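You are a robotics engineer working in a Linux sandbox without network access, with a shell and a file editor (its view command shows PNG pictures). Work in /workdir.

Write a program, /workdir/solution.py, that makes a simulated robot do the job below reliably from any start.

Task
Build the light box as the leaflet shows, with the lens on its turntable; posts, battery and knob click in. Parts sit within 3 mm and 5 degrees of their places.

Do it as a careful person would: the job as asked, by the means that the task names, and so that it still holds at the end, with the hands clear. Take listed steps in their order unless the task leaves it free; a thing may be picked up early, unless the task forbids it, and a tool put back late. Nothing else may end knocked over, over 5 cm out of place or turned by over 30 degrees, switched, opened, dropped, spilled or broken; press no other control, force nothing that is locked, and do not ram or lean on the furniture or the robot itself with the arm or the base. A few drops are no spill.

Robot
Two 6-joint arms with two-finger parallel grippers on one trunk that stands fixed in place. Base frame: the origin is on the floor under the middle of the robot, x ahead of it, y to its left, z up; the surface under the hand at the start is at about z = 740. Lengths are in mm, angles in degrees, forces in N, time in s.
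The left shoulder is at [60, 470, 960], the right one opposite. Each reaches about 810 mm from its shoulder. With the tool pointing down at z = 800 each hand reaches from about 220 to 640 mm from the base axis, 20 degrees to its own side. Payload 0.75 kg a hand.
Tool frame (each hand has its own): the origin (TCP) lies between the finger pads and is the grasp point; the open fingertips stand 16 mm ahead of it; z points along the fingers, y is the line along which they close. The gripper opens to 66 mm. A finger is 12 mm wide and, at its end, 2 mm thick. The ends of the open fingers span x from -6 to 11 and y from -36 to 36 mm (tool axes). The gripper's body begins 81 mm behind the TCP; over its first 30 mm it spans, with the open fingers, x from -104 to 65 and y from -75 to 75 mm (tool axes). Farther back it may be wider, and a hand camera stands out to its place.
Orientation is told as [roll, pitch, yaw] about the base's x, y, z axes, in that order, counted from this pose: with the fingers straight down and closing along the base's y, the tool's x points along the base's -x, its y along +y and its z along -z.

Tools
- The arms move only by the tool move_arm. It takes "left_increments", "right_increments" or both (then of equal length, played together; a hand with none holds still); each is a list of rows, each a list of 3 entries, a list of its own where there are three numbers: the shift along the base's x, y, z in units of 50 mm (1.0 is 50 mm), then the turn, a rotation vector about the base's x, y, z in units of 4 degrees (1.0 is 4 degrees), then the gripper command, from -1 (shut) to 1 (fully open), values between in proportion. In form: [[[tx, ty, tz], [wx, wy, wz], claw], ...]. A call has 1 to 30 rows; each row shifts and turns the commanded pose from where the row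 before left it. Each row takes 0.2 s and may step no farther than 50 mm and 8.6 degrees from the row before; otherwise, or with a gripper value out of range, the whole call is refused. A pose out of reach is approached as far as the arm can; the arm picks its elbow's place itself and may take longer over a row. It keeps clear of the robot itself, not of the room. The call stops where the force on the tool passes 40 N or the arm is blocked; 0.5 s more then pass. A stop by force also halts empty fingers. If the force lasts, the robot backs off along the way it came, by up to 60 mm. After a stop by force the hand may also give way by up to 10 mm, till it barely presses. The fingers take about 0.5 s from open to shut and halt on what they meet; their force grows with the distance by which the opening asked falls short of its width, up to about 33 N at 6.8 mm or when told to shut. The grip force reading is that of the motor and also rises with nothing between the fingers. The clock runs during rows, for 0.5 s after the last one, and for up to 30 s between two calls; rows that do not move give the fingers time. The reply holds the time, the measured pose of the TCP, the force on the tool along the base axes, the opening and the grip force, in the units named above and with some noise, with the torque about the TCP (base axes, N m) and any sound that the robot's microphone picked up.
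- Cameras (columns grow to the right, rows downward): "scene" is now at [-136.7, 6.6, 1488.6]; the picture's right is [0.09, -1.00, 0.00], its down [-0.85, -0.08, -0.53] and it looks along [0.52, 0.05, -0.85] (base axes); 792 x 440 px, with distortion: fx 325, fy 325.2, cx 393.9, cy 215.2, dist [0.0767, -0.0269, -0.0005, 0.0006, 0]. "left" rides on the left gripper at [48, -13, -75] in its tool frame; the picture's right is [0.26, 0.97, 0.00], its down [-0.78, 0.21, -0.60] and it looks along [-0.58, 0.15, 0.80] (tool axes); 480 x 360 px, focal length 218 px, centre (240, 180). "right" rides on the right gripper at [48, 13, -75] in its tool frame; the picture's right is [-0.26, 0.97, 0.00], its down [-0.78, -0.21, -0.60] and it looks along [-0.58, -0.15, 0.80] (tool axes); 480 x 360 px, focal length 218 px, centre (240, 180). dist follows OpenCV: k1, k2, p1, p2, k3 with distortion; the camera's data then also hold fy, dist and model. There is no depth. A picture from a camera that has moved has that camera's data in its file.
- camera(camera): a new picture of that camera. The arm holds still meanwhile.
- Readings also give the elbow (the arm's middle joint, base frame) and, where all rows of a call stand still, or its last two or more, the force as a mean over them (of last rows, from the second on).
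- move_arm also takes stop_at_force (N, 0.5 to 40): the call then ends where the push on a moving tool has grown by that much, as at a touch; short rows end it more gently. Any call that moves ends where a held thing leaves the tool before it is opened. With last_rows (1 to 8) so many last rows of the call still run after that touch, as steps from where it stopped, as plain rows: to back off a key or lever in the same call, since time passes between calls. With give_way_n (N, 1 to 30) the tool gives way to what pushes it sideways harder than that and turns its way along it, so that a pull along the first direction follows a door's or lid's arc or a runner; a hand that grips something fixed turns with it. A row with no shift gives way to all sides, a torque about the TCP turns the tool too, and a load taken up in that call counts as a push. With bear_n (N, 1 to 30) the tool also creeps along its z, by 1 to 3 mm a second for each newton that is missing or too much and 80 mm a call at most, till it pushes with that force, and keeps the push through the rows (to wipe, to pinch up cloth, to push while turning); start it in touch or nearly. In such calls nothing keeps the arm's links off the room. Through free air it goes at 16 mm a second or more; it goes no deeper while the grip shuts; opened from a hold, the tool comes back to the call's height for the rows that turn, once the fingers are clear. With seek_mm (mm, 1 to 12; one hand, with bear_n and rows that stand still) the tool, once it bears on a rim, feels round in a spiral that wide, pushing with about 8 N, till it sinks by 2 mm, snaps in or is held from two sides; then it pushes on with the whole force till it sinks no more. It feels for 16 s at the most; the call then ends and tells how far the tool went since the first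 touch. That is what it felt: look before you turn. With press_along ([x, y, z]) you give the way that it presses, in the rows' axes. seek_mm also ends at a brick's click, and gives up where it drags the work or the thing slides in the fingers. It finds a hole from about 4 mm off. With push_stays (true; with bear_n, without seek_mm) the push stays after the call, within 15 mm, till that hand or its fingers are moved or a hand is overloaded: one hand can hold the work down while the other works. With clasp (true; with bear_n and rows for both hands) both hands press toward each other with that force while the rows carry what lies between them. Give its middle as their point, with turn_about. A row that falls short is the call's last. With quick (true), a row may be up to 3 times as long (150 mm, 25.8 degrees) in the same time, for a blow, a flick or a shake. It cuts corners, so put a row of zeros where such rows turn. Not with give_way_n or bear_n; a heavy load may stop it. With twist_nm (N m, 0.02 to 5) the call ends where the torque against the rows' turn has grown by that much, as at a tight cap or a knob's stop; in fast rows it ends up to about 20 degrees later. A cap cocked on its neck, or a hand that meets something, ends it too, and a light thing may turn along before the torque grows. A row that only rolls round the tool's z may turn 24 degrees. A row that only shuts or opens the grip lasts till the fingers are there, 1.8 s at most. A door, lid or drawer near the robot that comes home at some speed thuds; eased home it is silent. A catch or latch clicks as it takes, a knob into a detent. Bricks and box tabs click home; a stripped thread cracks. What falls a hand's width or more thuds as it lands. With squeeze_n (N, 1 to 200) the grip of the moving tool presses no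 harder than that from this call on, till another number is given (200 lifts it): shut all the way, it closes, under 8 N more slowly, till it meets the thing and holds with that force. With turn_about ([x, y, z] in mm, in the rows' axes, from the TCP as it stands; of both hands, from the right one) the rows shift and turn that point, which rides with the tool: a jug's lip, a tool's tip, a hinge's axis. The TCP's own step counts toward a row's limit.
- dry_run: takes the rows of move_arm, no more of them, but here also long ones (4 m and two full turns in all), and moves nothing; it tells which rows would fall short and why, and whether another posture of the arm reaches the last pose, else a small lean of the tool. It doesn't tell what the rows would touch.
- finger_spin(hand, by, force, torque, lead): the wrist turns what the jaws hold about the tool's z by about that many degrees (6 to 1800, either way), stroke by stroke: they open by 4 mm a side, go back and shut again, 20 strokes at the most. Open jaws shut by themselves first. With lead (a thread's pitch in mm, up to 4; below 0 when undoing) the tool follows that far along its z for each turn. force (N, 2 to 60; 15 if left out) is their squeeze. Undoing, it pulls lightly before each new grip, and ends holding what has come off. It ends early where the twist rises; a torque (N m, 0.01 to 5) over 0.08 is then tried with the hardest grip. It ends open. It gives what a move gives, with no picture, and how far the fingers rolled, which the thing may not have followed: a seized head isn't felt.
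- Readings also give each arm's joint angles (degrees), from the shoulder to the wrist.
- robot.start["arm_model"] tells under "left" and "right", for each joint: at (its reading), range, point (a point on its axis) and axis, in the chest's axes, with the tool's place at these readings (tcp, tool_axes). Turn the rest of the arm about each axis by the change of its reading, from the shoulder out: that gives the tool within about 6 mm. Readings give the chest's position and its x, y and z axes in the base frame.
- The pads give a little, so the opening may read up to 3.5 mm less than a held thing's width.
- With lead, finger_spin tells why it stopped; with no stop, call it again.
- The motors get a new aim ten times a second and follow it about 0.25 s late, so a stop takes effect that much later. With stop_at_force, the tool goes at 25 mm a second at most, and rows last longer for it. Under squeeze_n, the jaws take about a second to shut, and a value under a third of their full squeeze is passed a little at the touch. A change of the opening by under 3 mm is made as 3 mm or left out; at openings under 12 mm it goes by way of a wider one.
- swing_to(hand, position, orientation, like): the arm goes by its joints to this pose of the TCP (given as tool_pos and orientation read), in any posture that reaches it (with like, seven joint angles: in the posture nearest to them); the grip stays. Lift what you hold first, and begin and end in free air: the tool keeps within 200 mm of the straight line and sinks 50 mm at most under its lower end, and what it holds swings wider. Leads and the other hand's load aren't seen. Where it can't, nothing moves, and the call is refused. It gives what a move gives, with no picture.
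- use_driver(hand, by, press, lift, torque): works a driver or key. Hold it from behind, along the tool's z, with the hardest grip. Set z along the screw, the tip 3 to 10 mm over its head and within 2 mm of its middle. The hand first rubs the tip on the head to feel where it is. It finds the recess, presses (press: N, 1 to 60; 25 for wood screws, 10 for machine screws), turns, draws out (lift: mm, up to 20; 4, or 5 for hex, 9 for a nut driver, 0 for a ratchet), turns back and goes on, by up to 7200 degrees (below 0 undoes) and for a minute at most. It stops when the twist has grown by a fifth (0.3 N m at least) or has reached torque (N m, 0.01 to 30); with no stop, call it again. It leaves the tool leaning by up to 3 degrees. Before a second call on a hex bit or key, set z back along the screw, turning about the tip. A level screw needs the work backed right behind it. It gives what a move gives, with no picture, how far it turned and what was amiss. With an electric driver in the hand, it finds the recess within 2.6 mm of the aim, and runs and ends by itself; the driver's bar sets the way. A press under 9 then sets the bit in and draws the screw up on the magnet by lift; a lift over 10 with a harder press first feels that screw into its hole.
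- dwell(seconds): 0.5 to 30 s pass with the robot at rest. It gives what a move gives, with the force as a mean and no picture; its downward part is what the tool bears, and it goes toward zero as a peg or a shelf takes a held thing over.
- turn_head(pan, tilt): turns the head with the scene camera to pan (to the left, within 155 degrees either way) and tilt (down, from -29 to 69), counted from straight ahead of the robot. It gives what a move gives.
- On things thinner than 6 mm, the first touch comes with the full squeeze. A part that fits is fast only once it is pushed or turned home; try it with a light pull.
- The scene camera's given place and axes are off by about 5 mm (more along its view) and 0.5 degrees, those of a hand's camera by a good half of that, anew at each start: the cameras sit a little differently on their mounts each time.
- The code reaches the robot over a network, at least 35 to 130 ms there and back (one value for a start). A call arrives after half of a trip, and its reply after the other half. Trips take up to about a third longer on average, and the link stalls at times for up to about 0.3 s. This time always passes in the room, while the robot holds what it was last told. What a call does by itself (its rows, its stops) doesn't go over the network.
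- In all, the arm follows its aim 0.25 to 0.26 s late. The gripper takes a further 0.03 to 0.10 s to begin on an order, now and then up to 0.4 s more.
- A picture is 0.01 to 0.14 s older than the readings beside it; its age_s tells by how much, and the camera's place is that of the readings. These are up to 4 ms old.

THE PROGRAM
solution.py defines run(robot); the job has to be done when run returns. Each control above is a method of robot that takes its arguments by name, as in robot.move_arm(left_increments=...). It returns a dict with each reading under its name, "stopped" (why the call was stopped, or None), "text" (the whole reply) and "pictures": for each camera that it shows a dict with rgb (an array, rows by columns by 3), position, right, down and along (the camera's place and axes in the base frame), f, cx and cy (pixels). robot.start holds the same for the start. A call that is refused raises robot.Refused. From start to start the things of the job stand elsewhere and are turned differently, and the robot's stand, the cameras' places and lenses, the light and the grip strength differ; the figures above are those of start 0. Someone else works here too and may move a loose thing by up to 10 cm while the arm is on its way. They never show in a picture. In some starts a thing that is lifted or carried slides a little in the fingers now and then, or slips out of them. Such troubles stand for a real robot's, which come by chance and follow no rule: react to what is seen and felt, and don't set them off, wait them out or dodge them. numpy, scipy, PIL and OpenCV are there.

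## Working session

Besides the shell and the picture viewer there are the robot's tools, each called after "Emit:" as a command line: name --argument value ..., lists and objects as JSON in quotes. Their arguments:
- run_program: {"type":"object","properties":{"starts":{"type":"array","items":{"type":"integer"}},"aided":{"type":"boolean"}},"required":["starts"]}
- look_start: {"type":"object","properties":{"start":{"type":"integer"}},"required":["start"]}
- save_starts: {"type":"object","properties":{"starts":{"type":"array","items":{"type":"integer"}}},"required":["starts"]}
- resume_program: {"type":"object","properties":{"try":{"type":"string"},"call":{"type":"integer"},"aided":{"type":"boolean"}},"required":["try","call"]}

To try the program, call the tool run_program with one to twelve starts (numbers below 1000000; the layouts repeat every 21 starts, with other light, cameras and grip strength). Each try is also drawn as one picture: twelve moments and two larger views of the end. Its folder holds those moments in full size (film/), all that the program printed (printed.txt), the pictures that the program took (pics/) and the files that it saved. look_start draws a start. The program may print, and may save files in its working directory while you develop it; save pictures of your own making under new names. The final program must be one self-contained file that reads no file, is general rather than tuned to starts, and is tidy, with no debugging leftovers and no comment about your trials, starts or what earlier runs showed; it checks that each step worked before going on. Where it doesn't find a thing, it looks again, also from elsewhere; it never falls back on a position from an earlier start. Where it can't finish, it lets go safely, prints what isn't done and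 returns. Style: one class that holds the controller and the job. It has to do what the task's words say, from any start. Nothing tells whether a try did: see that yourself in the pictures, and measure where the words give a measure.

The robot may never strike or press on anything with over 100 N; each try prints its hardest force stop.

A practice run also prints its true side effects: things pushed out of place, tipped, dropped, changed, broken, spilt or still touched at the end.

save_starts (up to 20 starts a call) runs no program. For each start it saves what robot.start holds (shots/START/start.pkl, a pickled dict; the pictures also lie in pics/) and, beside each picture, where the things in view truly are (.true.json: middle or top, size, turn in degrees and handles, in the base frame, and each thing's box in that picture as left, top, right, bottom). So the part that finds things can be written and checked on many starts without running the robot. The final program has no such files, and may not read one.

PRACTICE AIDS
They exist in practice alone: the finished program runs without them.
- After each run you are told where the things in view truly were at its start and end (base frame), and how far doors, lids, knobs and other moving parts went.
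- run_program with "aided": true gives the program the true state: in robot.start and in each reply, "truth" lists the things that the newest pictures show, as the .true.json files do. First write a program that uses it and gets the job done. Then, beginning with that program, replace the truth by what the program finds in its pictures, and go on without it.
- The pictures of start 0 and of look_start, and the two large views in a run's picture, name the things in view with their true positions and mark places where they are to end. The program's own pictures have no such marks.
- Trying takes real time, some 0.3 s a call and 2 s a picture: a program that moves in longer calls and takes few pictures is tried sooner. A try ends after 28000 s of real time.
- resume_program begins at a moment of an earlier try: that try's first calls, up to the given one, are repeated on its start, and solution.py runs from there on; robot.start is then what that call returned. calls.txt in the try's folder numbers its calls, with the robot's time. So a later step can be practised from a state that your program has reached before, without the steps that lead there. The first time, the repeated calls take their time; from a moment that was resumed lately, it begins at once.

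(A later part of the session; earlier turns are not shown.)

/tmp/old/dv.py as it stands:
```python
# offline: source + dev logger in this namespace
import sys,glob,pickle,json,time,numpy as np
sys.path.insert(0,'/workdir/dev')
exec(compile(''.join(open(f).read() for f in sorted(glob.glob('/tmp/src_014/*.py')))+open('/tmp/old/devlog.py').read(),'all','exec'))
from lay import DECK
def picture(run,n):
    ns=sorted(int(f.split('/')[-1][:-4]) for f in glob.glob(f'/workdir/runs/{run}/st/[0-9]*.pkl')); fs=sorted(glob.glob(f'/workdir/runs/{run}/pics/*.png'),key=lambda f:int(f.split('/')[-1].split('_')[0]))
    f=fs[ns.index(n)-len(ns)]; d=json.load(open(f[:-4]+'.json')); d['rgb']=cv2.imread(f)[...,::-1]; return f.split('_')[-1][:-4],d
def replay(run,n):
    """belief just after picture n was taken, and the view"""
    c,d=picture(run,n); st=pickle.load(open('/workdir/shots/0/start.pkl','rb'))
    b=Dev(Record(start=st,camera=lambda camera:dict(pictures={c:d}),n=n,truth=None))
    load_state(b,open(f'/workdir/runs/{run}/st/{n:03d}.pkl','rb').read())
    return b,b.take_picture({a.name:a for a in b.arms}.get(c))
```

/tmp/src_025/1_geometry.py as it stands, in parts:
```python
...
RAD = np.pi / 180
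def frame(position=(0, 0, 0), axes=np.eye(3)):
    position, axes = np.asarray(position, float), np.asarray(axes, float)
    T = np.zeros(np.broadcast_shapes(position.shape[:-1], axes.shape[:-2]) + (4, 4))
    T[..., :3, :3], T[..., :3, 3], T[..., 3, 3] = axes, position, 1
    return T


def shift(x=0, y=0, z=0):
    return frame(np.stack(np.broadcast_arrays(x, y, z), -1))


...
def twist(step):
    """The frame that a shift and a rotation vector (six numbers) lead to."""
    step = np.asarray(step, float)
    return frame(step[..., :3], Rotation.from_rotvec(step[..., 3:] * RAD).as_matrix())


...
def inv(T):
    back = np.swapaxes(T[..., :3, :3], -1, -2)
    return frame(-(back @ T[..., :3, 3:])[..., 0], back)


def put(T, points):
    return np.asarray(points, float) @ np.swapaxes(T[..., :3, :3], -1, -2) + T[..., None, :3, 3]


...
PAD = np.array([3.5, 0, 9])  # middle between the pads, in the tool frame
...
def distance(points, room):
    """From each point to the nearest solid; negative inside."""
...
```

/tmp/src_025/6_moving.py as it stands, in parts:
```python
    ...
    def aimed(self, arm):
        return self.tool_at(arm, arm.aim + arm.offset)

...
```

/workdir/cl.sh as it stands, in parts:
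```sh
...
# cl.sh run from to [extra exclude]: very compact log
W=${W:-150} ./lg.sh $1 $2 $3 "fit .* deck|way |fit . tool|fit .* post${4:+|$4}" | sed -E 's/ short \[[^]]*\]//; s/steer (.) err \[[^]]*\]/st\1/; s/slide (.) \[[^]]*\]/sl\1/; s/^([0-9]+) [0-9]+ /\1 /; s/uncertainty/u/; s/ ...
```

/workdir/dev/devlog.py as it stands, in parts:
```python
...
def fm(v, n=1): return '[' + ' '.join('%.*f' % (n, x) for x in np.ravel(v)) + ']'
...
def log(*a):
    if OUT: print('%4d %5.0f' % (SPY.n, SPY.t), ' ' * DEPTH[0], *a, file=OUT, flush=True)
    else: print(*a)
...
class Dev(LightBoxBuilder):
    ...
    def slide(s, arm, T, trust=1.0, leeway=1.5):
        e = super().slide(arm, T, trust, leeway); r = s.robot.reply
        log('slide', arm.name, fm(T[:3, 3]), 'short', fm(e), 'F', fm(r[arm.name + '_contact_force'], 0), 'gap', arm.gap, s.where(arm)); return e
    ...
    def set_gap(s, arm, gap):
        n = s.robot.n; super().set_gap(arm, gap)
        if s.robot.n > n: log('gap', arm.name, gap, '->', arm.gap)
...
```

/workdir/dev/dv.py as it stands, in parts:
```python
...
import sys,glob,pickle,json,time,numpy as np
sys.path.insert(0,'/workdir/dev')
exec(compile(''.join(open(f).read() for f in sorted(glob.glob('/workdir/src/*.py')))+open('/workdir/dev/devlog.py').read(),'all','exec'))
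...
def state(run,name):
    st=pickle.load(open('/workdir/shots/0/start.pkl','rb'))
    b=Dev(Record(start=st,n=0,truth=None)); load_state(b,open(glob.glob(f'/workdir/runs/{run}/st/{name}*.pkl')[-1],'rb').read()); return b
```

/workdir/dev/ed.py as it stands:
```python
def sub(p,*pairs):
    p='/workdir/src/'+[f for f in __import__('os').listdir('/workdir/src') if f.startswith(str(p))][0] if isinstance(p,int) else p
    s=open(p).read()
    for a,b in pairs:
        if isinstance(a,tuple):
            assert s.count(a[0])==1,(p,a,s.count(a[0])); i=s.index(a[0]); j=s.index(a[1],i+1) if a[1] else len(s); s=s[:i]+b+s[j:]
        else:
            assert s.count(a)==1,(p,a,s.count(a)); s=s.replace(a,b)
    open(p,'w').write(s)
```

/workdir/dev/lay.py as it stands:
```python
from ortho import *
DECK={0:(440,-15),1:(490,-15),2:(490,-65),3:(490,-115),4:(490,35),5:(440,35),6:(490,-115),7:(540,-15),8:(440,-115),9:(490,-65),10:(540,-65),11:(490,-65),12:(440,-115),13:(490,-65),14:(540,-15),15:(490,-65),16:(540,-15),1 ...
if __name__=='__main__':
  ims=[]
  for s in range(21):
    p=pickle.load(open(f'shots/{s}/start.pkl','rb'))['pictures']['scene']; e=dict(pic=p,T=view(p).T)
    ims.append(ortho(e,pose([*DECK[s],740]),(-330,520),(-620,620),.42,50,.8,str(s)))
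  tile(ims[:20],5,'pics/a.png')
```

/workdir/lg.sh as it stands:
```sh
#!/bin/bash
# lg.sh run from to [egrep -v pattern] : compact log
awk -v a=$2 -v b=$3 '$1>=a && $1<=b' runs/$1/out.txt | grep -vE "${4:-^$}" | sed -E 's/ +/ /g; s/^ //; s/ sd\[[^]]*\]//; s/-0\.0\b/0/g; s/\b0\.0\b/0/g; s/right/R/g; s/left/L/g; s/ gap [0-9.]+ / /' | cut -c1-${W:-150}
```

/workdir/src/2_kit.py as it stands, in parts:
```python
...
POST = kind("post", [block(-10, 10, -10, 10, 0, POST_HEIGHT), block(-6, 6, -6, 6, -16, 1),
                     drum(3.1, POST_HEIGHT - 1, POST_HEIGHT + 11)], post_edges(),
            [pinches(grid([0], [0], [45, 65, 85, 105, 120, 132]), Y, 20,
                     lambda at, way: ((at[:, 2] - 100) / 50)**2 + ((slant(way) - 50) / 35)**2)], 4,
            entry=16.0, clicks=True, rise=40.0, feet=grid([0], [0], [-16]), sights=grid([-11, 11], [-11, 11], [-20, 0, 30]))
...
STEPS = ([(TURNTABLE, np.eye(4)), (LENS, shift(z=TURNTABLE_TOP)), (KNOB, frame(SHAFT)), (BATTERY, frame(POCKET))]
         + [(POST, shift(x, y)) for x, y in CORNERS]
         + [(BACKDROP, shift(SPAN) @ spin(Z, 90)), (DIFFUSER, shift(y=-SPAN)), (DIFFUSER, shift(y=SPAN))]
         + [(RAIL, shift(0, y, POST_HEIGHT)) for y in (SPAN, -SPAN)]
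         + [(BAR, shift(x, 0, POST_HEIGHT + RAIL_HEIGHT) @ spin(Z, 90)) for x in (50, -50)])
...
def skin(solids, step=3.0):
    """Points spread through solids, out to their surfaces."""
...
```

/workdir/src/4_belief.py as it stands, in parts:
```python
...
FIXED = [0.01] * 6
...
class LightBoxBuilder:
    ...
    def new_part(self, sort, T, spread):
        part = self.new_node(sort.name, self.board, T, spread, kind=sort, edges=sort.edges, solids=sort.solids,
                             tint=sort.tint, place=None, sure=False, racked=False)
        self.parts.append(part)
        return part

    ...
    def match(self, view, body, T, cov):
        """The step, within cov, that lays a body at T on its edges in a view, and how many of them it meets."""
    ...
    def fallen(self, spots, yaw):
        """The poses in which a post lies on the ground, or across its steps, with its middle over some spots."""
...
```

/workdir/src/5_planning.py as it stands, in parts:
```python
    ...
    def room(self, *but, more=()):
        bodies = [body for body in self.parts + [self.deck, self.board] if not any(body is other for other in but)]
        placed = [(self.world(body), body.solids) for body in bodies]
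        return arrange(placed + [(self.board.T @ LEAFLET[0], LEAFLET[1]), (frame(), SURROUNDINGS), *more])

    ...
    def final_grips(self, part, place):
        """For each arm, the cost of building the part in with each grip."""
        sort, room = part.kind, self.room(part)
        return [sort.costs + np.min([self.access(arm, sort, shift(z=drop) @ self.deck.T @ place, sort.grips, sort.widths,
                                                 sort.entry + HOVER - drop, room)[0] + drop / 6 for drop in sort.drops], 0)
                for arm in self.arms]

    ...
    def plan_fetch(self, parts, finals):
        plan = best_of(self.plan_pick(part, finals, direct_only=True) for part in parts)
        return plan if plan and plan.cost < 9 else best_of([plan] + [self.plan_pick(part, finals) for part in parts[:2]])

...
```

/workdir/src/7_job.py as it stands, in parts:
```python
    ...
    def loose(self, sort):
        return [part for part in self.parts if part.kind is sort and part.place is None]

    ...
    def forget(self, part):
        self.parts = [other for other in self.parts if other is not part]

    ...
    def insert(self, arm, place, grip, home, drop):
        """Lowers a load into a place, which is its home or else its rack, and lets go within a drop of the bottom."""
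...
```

```bash
cd /workdir/dev; python3 - <<'E'
from ed import sub
sub(4,("match.met - 0.25 > most:\n                best, most = T @ twist(match.step), match.met - 0.25","match.met - 0.35 > most:\n                best, most = T @ twist(match.step), match.met - 0.35"))
sub(7,("""                if found is None:
                    continue
""","""                if found is None:
                    self.parts.append(part)
                    continue
"""),
("                self.parts += [] if any(part is other for other in self.parts) else [part]\n",""),
("        return sum(other is sort for other, _ in STEPS) - sum(part.kind is sort for part in self.parts)\n","        return max(sum(other is sort for other, _ in STEPS) - sum(part.kind is sort for part in self.parts), 0)\n"))
E
cat ../build.sh; cat > /tmp/drop.py <<'E'
class _Only(dict):
    def get(s, k, d): return [4, 5, 6, 7]
ONLY = _Only()
_pick = Dev.pick
def _drop_pick(s, plan):
    _pick(s, plan)
    part, arm = plan.part, plan.arm
    n = sum(p.place is not None for p in s.parts)
    if part.kind is POST and getattr(s, 'dropped', -1) < n:
        s.dropped = n; r = np.random.default_rng(int(abs(s.robot.start['left_tool_pos'][0]) * 10) + n)
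        a = r.uniform(-130, 110) * RAD; d = r.uniform(6, 22); way = np.array([np.cos(a), np.sin(a), 0])
        about = frame(put(s.aimed(arm), [PAD])[0])
        with suppress(RuntimeError): s.slide(arm, frame(d * way) @ about @ twist(np.r_[0, 0, 0, np.cross(Z, way) * r.uniform(3, 9)]) @ inv(about) @ s.aimed(arm), leeway=15)
        log('DROP', fm(d * way)); s.set_gap(arm, 26); s.set_gap(arm, 0)
        raise RuntimeError('the post has slipped out')
Dev.pick = _drop_pick
E
cat > /tmp/simfall.py <<'E'
import sys; sys.path.insert(0,'/workdir/dev')
from dv import *
# planner check: random fallen posts, is there a plan?
b=state('025_start128','step07_491'); r=np.random.default_rng(1); import dv; dv.log=lambda *a:None
b0=state('025_start128','step04')
for name in ('step04','step07_491'):
  for k in range(10):
    b=state('025_start128',name); b.released={}
    for p in b.parts: p.racked=True
    if name=='step04': b.forget(b.loose(POST)[0])
    for _ in range(200):
        T=b.fallen(np.array([[r.uniform(-150,60),r.uniform(40,380)]]),r.uniform(0,360))[0]
        if distance(put(b.board.T@shift(z=3)@T,skin(POST.solids[:1],6)),b.room()).min()>-1 and abs(T[2,2])<.3: break
    p=b.new_part(POST,T,FIXED); t=time.time(); place=STEPS[4 if name=='step04' else 7][1]
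    plan=b.plan_fetch([p],b.final_grips(p,place))
    print(name,fm(put(T,[POST.middle]),0),fm(T[:3,2],2),plan and (plan.arm.name,round(plan.cost,1),plan.direct,fm(put(plan.grip,[PAD]),0)),'%.0fs'%(time.time()-t))
E
OMP_NUM_THREADS=1 python3 /tmp/simfall.py
```

```text
#!/bin/bash
# build.sh            -> final;  build.sh dev [stop_at] [state.pkl]
cd /workdir; cat src/*.py > solution.py
if [ "$1" = dev ]; then cat dev/devlog.py >> solution.py; echo "STOP_AT = ${2:-99}" >> solution.py
  if [ -n "$3" ]; then n=$(basename $3 .pkl); n=${n##*_}; echo "RESUME = (int('$n'), '$(base64 -w0 $3)')" >> solution.py; echo resume at call $n; fi
fi
[ -n "$EXTRA" ] && cat $EXTRA >> solution.py
python3 -c "import runpy; runpy.run_path('solution.py')" && wc -l solution.py
step04 [49 146 -12] [-0.89 0.46 0.00] None 0s
step04 [-55 86 10] [-0.82 0.57 0.00] ('left', np.float64(8.5), False, '[0 0 132]') 1s
step04 [-107 129 9] [0.00 -1.00 0.04] ('right', np.float64(2.1), True, '[0 -0 85]') 0s
step04 [-91 205 5] [0.96 -0.12 -0.25] ('left', np.float64(12.4), False, '[-0 0 45]') 2s
step04 [-92 95 10] [0.98 -0.19 0.00] ('left', np.float64(8.2), False, '[0 0 85]') 1s
step04 [-42 79 10] [-0.71 -0.70 0.00] ('right', np.float64(5.2), True, '[0 -0 132]') 0s
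step04 [-142 220 -1] [-0.93 0.24 -0.28] ('left', np.float64(7.3), False, '[-0 0 85]') 1s
step04 [-25 128 4] [0.52 -0.82 0.24] ('left', np.float64(6.5), False, '[-0 0 65]') 1s
step04 [-43 214 -12] [0.02 -1.00 0.00] ('left', np.float64(8.5), False, '[0 -0 132]') 0s
step04 [15 105 8] [0.31 -0.90 0.30] ('left', np.float64(7.8), False, '[-0 -0 85]') 1s
step07_491 [-110 68 10] [0.61 -0.79 0.00] ('right', np.float64(4.4), True, '[0 0 105]') 0s
step07_491 [-92 42 10] [-0.61 -0.79 0.00] ('right', np.float64(8.3), False, '[-0 -0 105]') 1s
step07_491 [-105 257 6] [0.34 -0.94 0.00] ('left', np.float64(8.9), False, '[0 -0 45]') 1s
step07_491 [-145 269 -3] [0.85 -0.47 0.25] ('left', np.float64(3.2), True, '[0 0 65]') 0s
step07_491 [-98 301 6] [0.24 0.97 0.00] ('left', np.float64(3.1), True, '[-0 0 105]') 0s
step07_491 [25 61 10] [0.46 -0.89 0.00] None 0s
step07_491 [-115 168 6] [-0.41 0.91 0.00] ('left', np.float64(3.5), True, '[0 0 132]') 0s
step07_491 [-5 101 10] [-0.79 0.61 0.00] ('left', np.float64(5.9), True, '[0 0 132]') 0s
step07_491 [-135 128 4] [0.08 -0.97 0.24] ('right', np.float64(2.0), True, '[-0 -0 120]') 0s
step07_491 [-3 84 10] [-0.71 0.70 0.00] ('left', np.float64(3.6), True, '[-0 0 105]') 0s
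```

```bash
cd /workdir; EXTRA=/tmp/drop.py ./build.sh dev 8
```

```text
2472 solution.py
```

Emit:
run_program --starts '[0,2,8,12]' --aided true

```text
start 0: the program ran to its end; ended at 437 s after 221 calls; force stops 0; side effects: none; picture: runs/026_start0/film.png
truly, at the start (base frame, mm): backdrop panel middle [500.0, 185.0, 819.0], turned 0.0 degrees; diffuser panel middle [500.0, 245.0, 819.0], turned 0.0 degrees; diffuser panel middle [500.0, 305.0, 819.0], turned 0.0 degrees; turntable middle [316.0, -245.0, 760.0], turned -123.0 degrees; red ringed lens middle [316.0, -373.0, 771.0], turned -4.0 degrees; top rail middle [500.0, -220.0, 759.0], turned -90.0 degrees; light bar middle [500.0, -325.0, 754.0], turned 0.0 degrees; top rail middle [500.0, -270.0, 759.0], turned -90.0 degrees; light bar middle [500.0, -380.0, 754.0], turned 0.0 degrees; grooved post middle [335.0, 150.0, 833.0], turned -90.0 degrees; grooved post middle [335.0, 210.0, 833.0], turned -90.0 degrees; grooved post middle [335.0, 270.0, 833.0], turned -90.0 degrees; grooved post middle [335.0, 330.0, 833.0], turned -90.0 degrees; lamp battery middle [602.0, 124.0, 761.0], turned 178.0 degrees; dimmer knob middle [592.0, -127.0, 757.0], turned 3.0 degrees; light box deck middle [440.0, -38.0, 764.0], turned -90.0 degrees
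truly, at the end (base frame, mm): backdrop panel middle [500.0, 185.0, 819.0], turned 0.0 degrees; diffuser panel middle [500.0, 245.0, 819.0], turned 0.0 degrees; diffuser panel middle [500.0, 305.0, 819.0], turned 0.0 degrees; turntable middle [316.0, -245.0, 760.0], turned -123.0 degrees; red ringed lens middle [316.0, -373.0, 771.0], turned -4.0 degrees; top rail middle [500.0, -220.0, 759.0], turned -90.0 degrees; light bar middle [500.0, -325.0, 754.0], turned 0.0 degrees; top rail middle [500.0, -270.0, 759.0], turned -90.0 degrees; light bar middle [500.0, -380.0, 754.0], turned 0.0 degrees; grooved post middle [534.0, -111.0, 838.0], turned 178.0 degrees; grooved post middle [534.0, 79.0, 838.0], turned 180.0 degrees; grooved post middle [344.0, 80.0, 838.0], turned 180.0 degrees; grooved post middle [344.0, -110.0, 838.0], turned 179.0 degrees; lamp battery middle [602.0, 124.0, 761.0], turned 179.0 degrees; light box deck middle [439.0, -38.0, 764.0], turned -90.0 degrees; light box work board middle [460.0, -15.0, 759.0], turned -90.0 degrees

start 2: the program ran to its end; ended at 469 s after 234 calls; force stops 0; side effects: none; picture: runs/026_start2/film.png
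truly, at the start (base frame, mm): backdrop panel middle [550.0, 135.0, 819.0], turned 0.0 degrees; diffuser panel middle [550.0, 195.0, 819.0], turned 0.0 degrees; diffuser panel middle [550.0, 255.0, 819.0], turned 0.0 degrees; turntable middle [320.0, -270.0, 757.0], turned -148.0 degrees; red ringed lens middle [365.0, -383.0, 771.0], turned -2.0 degrees; top rail middle [550.0, -270.0, 759.0], turned -90.0 degrees; light bar middle [564.0, -389.0, 754.0], turned 179.0 degrees; top rail middle [550.0, -320.0, 759.0], turned -90.0 degrees; light bar middle [550.0, -430.0, 754.0], turned 0.0 degrees; grooved post middle [385.0, 100.0, 833.0], turned -90.0 degrees; grooved post middle [385.0, 160.0, 833.0], turned -90.0 degrees; grooved post middle [385.0, 220.0, 833.0], turned -90.0 degrees; grooved post middle [385.0, 280.0, 833.0], turned -90.0 degrees; lamp battery middle [644.0, -48.0, 761.0], turned -18.0 degrees; dimmer knob middle [645.0, 48.0, 757.0], turned -162.0 degrees; light box deck middle [490.0, -88.0, 764.0], turned -90.0 degrees
truly, at the end (base frame, mm): backdrop panel middle [550.0, 135.0, 819.0], turned 0.0 degrees; diffuser panel middle [550.0, 195.0, 819.0], turned 0.0 degrees; diffuser panel middle [550.0, 256.0, 819.0], turned 0.0 degrees; turntable middle [320.0, -270.0, 757.0], turned -148.0 degrees; top rail middle [550.0, -270.0, 759.0], turned -90.0 degrees; light bar middle [564.0, -389.0, 754.0], turned 179.0 degrees; top rail middle [550.0, -320.0, 759.0], turned -90.0 degrees; light bar middle [550.0, -430.0, 754.0], turned 0.0 degrees; grooved post middle [585.0, -159.0, 838.0], turned 180.0 degrees; grooved post middle [395.0, 30.0, 838.0], turned -180.0 degrees; grooved post middle [395.0, -160.0, 838.0], turned -90.0 degrees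; grooved post middle [585.0, 31.0, 838.0], turned 0.0 degrees; lamp battery middle [644.0, -48.0, 761.0], turned -18.0 degrees; dimmer knob middle [645.0, 48.0, 757.0], turned -162.0 degrees; light box deck middle [490.0, -87.0, 764.0], turned -90.0 degrees; light box work board middle [510.0, -65.0, 759.0], turned -90.0 degrees

start 8: the program ran to its end; ended at 1778 s after 887 calls; force stops 0; side effects: none; picture: runs/026_start8/film.png
truly, at the start (base frame, mm): backdrop panel middle [500.0, 85.0, 819.0], turned 0.0 degrees; diffuser panel middle [500.0, 145.0, 819.0], turned 0.0 degrees; diffuser panel middle [500.0, 205.0, 819.0], turned 0.0 degrees; turntable middle [302.0, -333.0, 760.0], turned -37.0 degrees; red ringed lens middle [344.0, -479.0, 771.0], turned 72.0 degrees; top rail middle [500.0, -320.0, 759.0], turned -90.0 degrees; light bar middle [500.0, -425.0, 754.0], turned 0.0 degrees; top rail middle [500.0, -370.0, 759.0], turned -90.0 degrees; light bar middle [512.0, -483.0, 754.0], turned -1.0 degrees; grooved post middle [335.0, 50.0, 833.0], turned -90.0 degrees; grooved post middle [335.0, 110.0, 833.0], turned -90.0 degrees; grooved post middle [335.0, 170.0, 833.0], turned -90.0 degrees; grooved post middle [335.0, 230.0, 833.0], turned -90.0 degrees; lamp battery middle [585.0, -155.0, 761.0], turned -106.0 degrees; dimmer knob middle [633.0, 109.0, 757.0], turned -116.0 degrees; light box work board middle [460.0, -115.0, 759.0], turned -90.0 degrees
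truly, at the end (base frame, mm): backdrop panel middle [500.0, 87.0, 819.0], turned 0.0 degrees; diffuser panel middle [500.0, 145.0, 819.0], turned 0.0 degrees; diffuser panel middle [500.0, 205.0, 819.0], turned 0.0 degrees; turntable middle [302.0, -333.0, 760.0], turned -37.0 degrees; red ringed lens middle [344.0, -479.0, 771.0], turned 72.0 degrees; top rail middle [500.0, -320.0, 759.0], turned -90.0 degrees; light bar middle [500.0, -425.0, 754.0], turned 0.0 degrees; top rail middle [500.0, -370.0, 759.0], turned -90.0 degrees; light bar middle [512.0, -483.0, 754.0], turned -1.0 degrees; grooved post middle [535.0, -210.0, 838.0], turned -179.0 degrees; grooved post middle [337.0, -181.0, 780.0], turned -99.0 degrees; grooved post middle [335.0, 170.0, 833.0], turned -90.0 degrees; grooved post middle [335.0, 230.0, 833.0], turned -90.0 degrees; lamp battery middle [585.0, -155.0, 761.0], turned -105.0 degrees; red plug middle [550.0, 400.0, 746.0], turned -90.0 degrees; blue plug middle [550.0, 360.0, 746.0], turned -90.0 degrees

start 12: the program ran to its end; ended at 1130 s after 473 calls; force stops 0; side effects: none; picture: runs/026_start12/film.png
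truly, at the start (base frame, mm): backdrop panel middle [500.0, 85.0, 819.0], turned 0.0 degrees; diffuser panel middle [500.0, 145.0, 819.0], turned 0.0 degrees; diffuser panel middle [500.0, 205.0, 819.0], turned 0.0 degrees; turntable middle [289.0, -334.0, 760.0], turned -42.0 degrees; red ringed lens middle [332.0, -493.0, 771.0], turned -64.0 degrees; top rail middle [500.0, -320.0, 759.0], turned -90.0 degrees; light bar middle [500.0, -425.0, 754.0], turned 0.0 degrees; top rail middle [505.0, -536.0, 751.0], turned 96.0 degrees; light bar middle [500.0, -480.0, 754.0], turned 0.0 degrees; grooved post middle [335.0, 50.0, 833.0], turned -90.0 degrees; grooved post middle [335.0, 110.0, 833.0], turned -90.0 degrees; grooved post middle [335.0, 170.0, 833.0], turned -90.0 degrees; grooved post middle [335.0, 230.0, 833.0], turned -90.0 degrees; lamp battery middle [620.0, -145.0, 761.0], turned -108.0 degrees; dimmer knob middle [630.0, -249.0, 757.0], turned -101.0 degrees; light box deck middle [440.0, -138.0, 764.0], turned -90.0 degrees
truly, at the end (base frame, mm): backdrop panel middle [500.0, 85.0, 819.0], turned 0.0 degrees; diffuser panel middle [500.0, 145.0, 819.0], turned 0.0 degrees; diffuser panel middle [500.0, 205.0, 819.0], turned 0.0 degrees; turntable middle [289.0, -334.0, 760.0], turned -42.0 degrees; red ringed lens middle [332.0, -493.0, 771.0], turned -64.0 degrees; top rail middle [500.0, -320.0, 759.0], turned -90.0 degrees; light bar middle [500.0, -425.0, 754.0], turned 0.0 degrees; top rail middle [505.0, -536.0, 751.0], turned 96.0 degrees; light bar middle [500.0, -480.0, 754.0], turned 0.0 degrees; grooved post middle [535.0, -210.0, 838.0], turned 179.0 degrees; grooved post middle [536.0, -20.0, 838.0], turned -1.0 degrees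; grooved post middle [363.0, 82.0, 758.0], turned -180.0 degrees; grooved post middle [345.0, -210.0, 838.0], turned -89.0 degrees; lamp battery middle [620.0, -145.0, 761.0], turned -105.0 degrees; red plug middle [550.0, 400.0, 746.0], turned -90.0 degrees; blue plug middle [550.0, 360.0, 746.0], turned -90.0 degrees
```

```bash
cd /workdir; for n in 0 2 8 12; do echo "--- $n"; grep -E "=====|DROP|##|detect post|> (pick|search|hand_over|examine)|EXC|Error" runs/026_start$n/out.txt | sed -E 's/ +/ /g; s/deck \[.*//; s/^ ([0-9]+) [0-9]+/\1/' | grep -v "post 0.00\|slipped out" | cut -c1-75 | head -52 | paste - - ; done
```

```text
--- 0
19 ===== 4 post 	19 > pick cost1.3 pad[0 0 105] way[0.00 0.61 -0.79]
28 DROP [2.2 16.2 0.0]	33 ===== 4 post 
33 > examine post	36 > pick cost1.6 pad[-0 0 85] way[0.00 0.71 -0.71]
63 ===== 5 post 	63 > pick cost1.4 pad[0 -0 105] way[0.00 0.71 -0.71]
74 DROP [3.1 -9.9 0.0]	76 ===== 5 post 
115 ===== 6 post 	115 > pick cost1.5 pad[0 -0 105] way[0.00 0.71 -0.71]
124 DROP [2.1 -8.5 0.0]	126 ===== 6 post 
128 ## TROUBLE the left arm was stopped: stopped in row 8 (left hand): the 	131 ===== 6 post 
131 > examine post	134 > pick cost1.9 pad[-0 0 120] way[0.50 0.00 -0.87]
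162 ===== 7 post 	162 > pick cost1.3 pad[0 0 105] way[0.00 0.71 -0.71]
171 DROP [3.5 -5.7 0.0]	173 ===== 7 post 
174 ## TROUBLE the left arm was stopped: stopped in row 17 (left hand): the	177 ===== 7 post 
177 > examine post	186 > search post
190 detect post 0.46 [-123.3 132.7 -11.7] axis[-1.00 -0.01 -0.00]	190 > examine post
192 > pick cost4.9 pad[0 0 120] way[0.99 -0.00 -0.13]	
--- 2
21 ===== 4 post 	21 > pick cost1.3 pad[0 -0 105] way[0.00 0.61 -0.79]
32 DROP [20.5 2.6 0.0]	34 ===== 4 post 
61 ===== 5 post 	61 > pick cost1.6 pad[-0 0 105] way[-0.00 -0.79 -0.61]
72 DROP [6.5 -0.5 0.0]	74 ===== 5 post 
84 ## TROUBLE the left arm can't go straight there	84 ===== 5 post 
84 > hand_over left cost1.9 pad[0 0 65] way[0.00 0.87 -0.50]	98 > hand_over right cost2.0 pad[0 0 120] way[-0.00 -0.79 -0.61]
134 ===== 6 post 	134 > pick cost1.8 pad[-0 -0 105] way[-0.00 -0.79 -0.61]
144 DROP [6.6 3.7 0.0]	146 ===== 6 post 
188 ===== 7 post 	188 > pick cost1.6 pad[-0 -0 105] way[0.79 -0.00 -0.61]
198 DROP [13.3 7.0 0.0]	200 ===== 7 post 
201 ## TROUBLE the left arm was stopped: stopped in row 4 (left hand): the 	204 ===== 7 post 
204 > examine post	208 > pick cost1.6 pad[0 -0 120] way[0.61 0.00 -0.79]
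--- 8
21 ===== 4 post 	21 > pick cost1.4 pad[0 0 105] way[0.00 0.50 -0.87]
31 DROP [9.0 14.5 0.0]	36 ===== 4 post 
36 > examine post	39 > pick cost1.6 pad[0 0 85] way[0.00 0.61 -0.79]
66 ===== 5 post 	66 > pick cost1.3 pad[0 -0 105] way[0.00 0.61 -0.79]
76 DROP [5.2 -14.6 0.0]	78 ===== 5 post 
210 ## TROUBLE the post does not go in	210 ===== 5 post 
341 ## TROUBLE the post does not go in	341 ===== 5 post 
474 ## TROUBLE the post does not go in	474 ===== 5 post 
606 ## TROUBLE the post does not go in	606 ===== 5 post 
731 ## TROUBLE the post does not go in	731 ===== 5 post 
858 ## TROUBLE the post does not go in	858 ## GAVE UP step
--- 12
22 ===== 4 post 	22 > pick cost1.4 pad[-0 0 105] way[0.00 0.50 -0.87]
32 DROP [5.8 11.0 0.0]	34 ===== 4 post 
35 ## TROUBLE the right arm was stopped: stopped in row 10 (right hand): th	38 ===== 4 post 
38 > examine post	41 > pick cost1.4 pad[-0 0 105] way[-0.00 0.61 -0.79]
69 ===== 5 post 	69 > pick cost1.4 pad[-0 0 105] way[0.00 0.71 -0.71]
79 DROP [9.3 -5.7 0.0]	81 ===== 5 post 
117 ## TROUBLE the right arm can't go straight there	118 ===== 5 post 
118 > hand_over right cost2.7 pad[0 0 65] way[-0.00 -0.79 -0.61]	121 ## TROUBLE no free way for the left arm
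121 ===== 5 post 	121 > hand_over right cost2.7 pad[0 0 65] way[-0.00 -0.79 -0.61]
155 ===== 6 post 	155 > pick cost1.6 pad[0 -0 105] way[0.00 0.71 -0.71]
167 DROP [3.5 -10.9 0.0]	172 ===== 6 post 
172 > examine post	179 > search post
191 detect post 0.14 [-19.9 125.3 -13.0] axis[1.00 -0.01 0.02]	193 detect post 0.11 [-96.1 149.3 -1.1] axis[0.08 0.98 -0.18]
197 detect post 0.01 [20.4 109.4 8.9] axis[1.00 -0.01 -0.04]	203 detect post 0.26 [-39.4 -142.8 8.7] axis[0.88 -0.41 0.26]
207 detect post 0.06 [20.2 -396.8 -21.2] axis[1.00 0.03 -0.03]	209 detect post 0.19 [157.5 -468.9 -19.0] axis[1.00 -0.09 -0.04]
209 > examine post	216 > examine post
223 > examine post	229 > pick cost2.0 pad[-0 -0 120] way[-0.00 -0.87 -0.50]
254 ===== 7 post 	254 > search post
267 detect post 0.05 [2.7 115.6 -13.7] axis[0.99 0.08 0.10]	269 detect post 0.12 [43.8 -398.4 -20.0] axis[1.00 0.05 -0.05]
273 detect post 0.17 [153.8 -472.9 -21.0] axis[1.00 -0.03 -0.01]	284 > examine post
291 > examine post	297 > examine post
304 > examine post	311 ===== 7 post 
311 > search post	324 detect post 0.20 [-215.5 -164.6 -19.2] axis[-0.06 -1.00 0.00]
326 detect post 0.14 [43.7 -397.5 -20.1] axis[0.98 0.16 -0.13]	330 detect post 0.17 [183.3 -500.4 -21.5] axis[1.00 -0.04 -0.03]
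339 detect post 0.03 [-39.6 110.6 9.9] axis[-1.00 0.02 0.04]	341 > examine post
347 > examine post	354 > examine post
```

```bash
cd /workdir; W=130 ./lg.sh 026_start8 74 112 "fit .* deck|way |uncert" | sed -E 's/steer (.) err \[[^]]*\]/st\1/; s/slide (.) \[[^]]*\] short \[[^]]*\]/sl\1/; s/^([0-9]+) [0-9]+ /\1 /' | head -42; ls runs/026_start8/ov | awk -F. '$1>74 && $1<100' | tr '\n' ' '; echo;  ls runs/026_start12/ov | awk -F. '$1>170 && $1<195' | tr '\n' ' '
```

```text
74 slR F [1 1 -4] feet[-104.4 225.7 19.9]
75 fit R post n67 met0.83 chi1 [-0.9 -3.3 0.7 -1.3 0.5 0] err[0.7 0.3 2.0] t1
76 slR F [5 7 -1] feet[-105.3 222.0 21.2]
76 DROP [5.2 -14.6 0]
77 gap R 26 -> 26.3
78 gap R 0 -> 19.0
78 > recover
78 ===== 5 post deck [439.8 -111.5 770.1 0 0 1.0]
78 > insert R
80 fit R post n62 met0.22 REJECT chi1 [0.1 -2.3 0 -0.4 0 0.1] err[16.9 -6.0 41.2] t10
82 fit L post n138 met0.12 REJECT chi0 [-0.1 -0.1 -0.5 0 0 0.1] err[17.6 -6.7 41.4] t10
84 fit L post n103 met0.67 chi15 [1.2 -22.3 2.1 -8.4 -0.2 0.1] err[5.8 -7.7 42.5] t10
87 fit L post n114 met0.84 BOLD(0.26) chi3 [-1.2 16.3 4.1 8.8 0.5 -1.0] err[12.4 -7.6 44.8] t10
88 slR F [-2 -4 6] feet[103.4 97.3 24.6]
89 fit L post n112 met0.75 chi2 [0 -4.2 1.9 -3.0 -0.1 -0.1] err[20.4 -10.5 44.4] t17
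90 stR F [8 7 11] feet[107.8 87.4 22.6]
91 stR F [8 5 15] feet[111.6 85.8 21.5]
92 stR F [9 4 18] feet[114.3 84.0 20.5]
93 stR F [13 3 23] feet[118.5 81.7 18.8]
94 stR F [17 1 27] feet[124.0 77.2 15.4]
95 bear 6 feet[114.3 74.0 16.2] F [3 -14 26] gap 20.6
96 bear 12 feet[123.0 58.1 4.8] F [7 -12 26] gap 22.1
97 stR F [-6 -9 0] feet[49.8 107.5 -61.1]
98 bear 14 feet[35.6 91.3 -101.4] F [8 10 0] gap 19.4
100 fit L post n33 met0.15 REJECT chi0 [-0.4 1.6 -0.1 0.4 0.1 0] err[65.0 -10.3 -26.7] t90
103 fit L post n33 met0.12 REJECT chi0 [-0.3 1.2 -0.1 0.3 0.1 0] err[64.7 -9.5 -26.6] t90
105 slR F [1 1 -4] feet[34.8 89.0 17.2]
106 fit R post n72 met0.24 REJECT chi15 [5.0 2.2 1.0 4.9 -1.3 1.0] err[65.3 -9.0 -25.0] t88
107 fit L post n123 met0.11 REJECT chi2 [0.5 -4.7 1.3 -0.2 -0.1 0] err[65.5 -9.5 -26.0] t88
110 fit L post n88 met0.17 REJECT chi2 [2.5 3.4 -2.9 1.1 -0.8 0.2] err[65.6 -8.9 -22.4] t86
075.jpg 080.jpg 082.jpg 084.jpg 087.jpg 089.jpg 
175.jpg 177.jpg 179.jpg 184.jpg 189.jpg 191.jpg 193.jpg 
```

```bash
cd /workdir; ls; wc -l src/*.py; cat build.sh; ls runs | tail -20
```

```text
build.sh
cl.sh
dev
lg.sh
pics
runs
sheet.py
shots
solution.py
src
start0
tab.py
truths.txt
   342 src/1_geometry.py
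   202 src/2_kit.py
   152 src/3_pictures.py
   365 src/4_belief.py
   382 src/5_planning.py
   161 src/6_moving.py
   696 src/7_job.py
  2300 total
#!/bin/bash
# build.sh            -> final;  build.sh dev [stop_at] [state.pkl]
cd /workdir; cat src/*.py > solution.py
if [ "$1" = dev ]; then cat dev/devlog.py >> solution.py; echo "STOP_AT = ${2:-99}" >> solution.py
  if [ -n "$3" ]; then n=$(basename $3 .pkl); n=${n##*_}; echo "RESUME = (int('$n'), '$(base64 -w0 $3)')" >> solution.py; echo resume at call $n; fi
fi
[ -n "$EXTRA" ] && cat $EXTRA >> solution.py
python3 -c "import runpy; runpy.run_path('solution.py')" && wc -l solution.py
024_start121
024_start122
024_start124
024_start125
025_start126
025_start127
025_start128
025_start130
025_start131
025_start134
025_start135
025_start137
025_start138
025_start142
025_start144
025_start145
026_start0
026_start12
026_start2
026_start8
```

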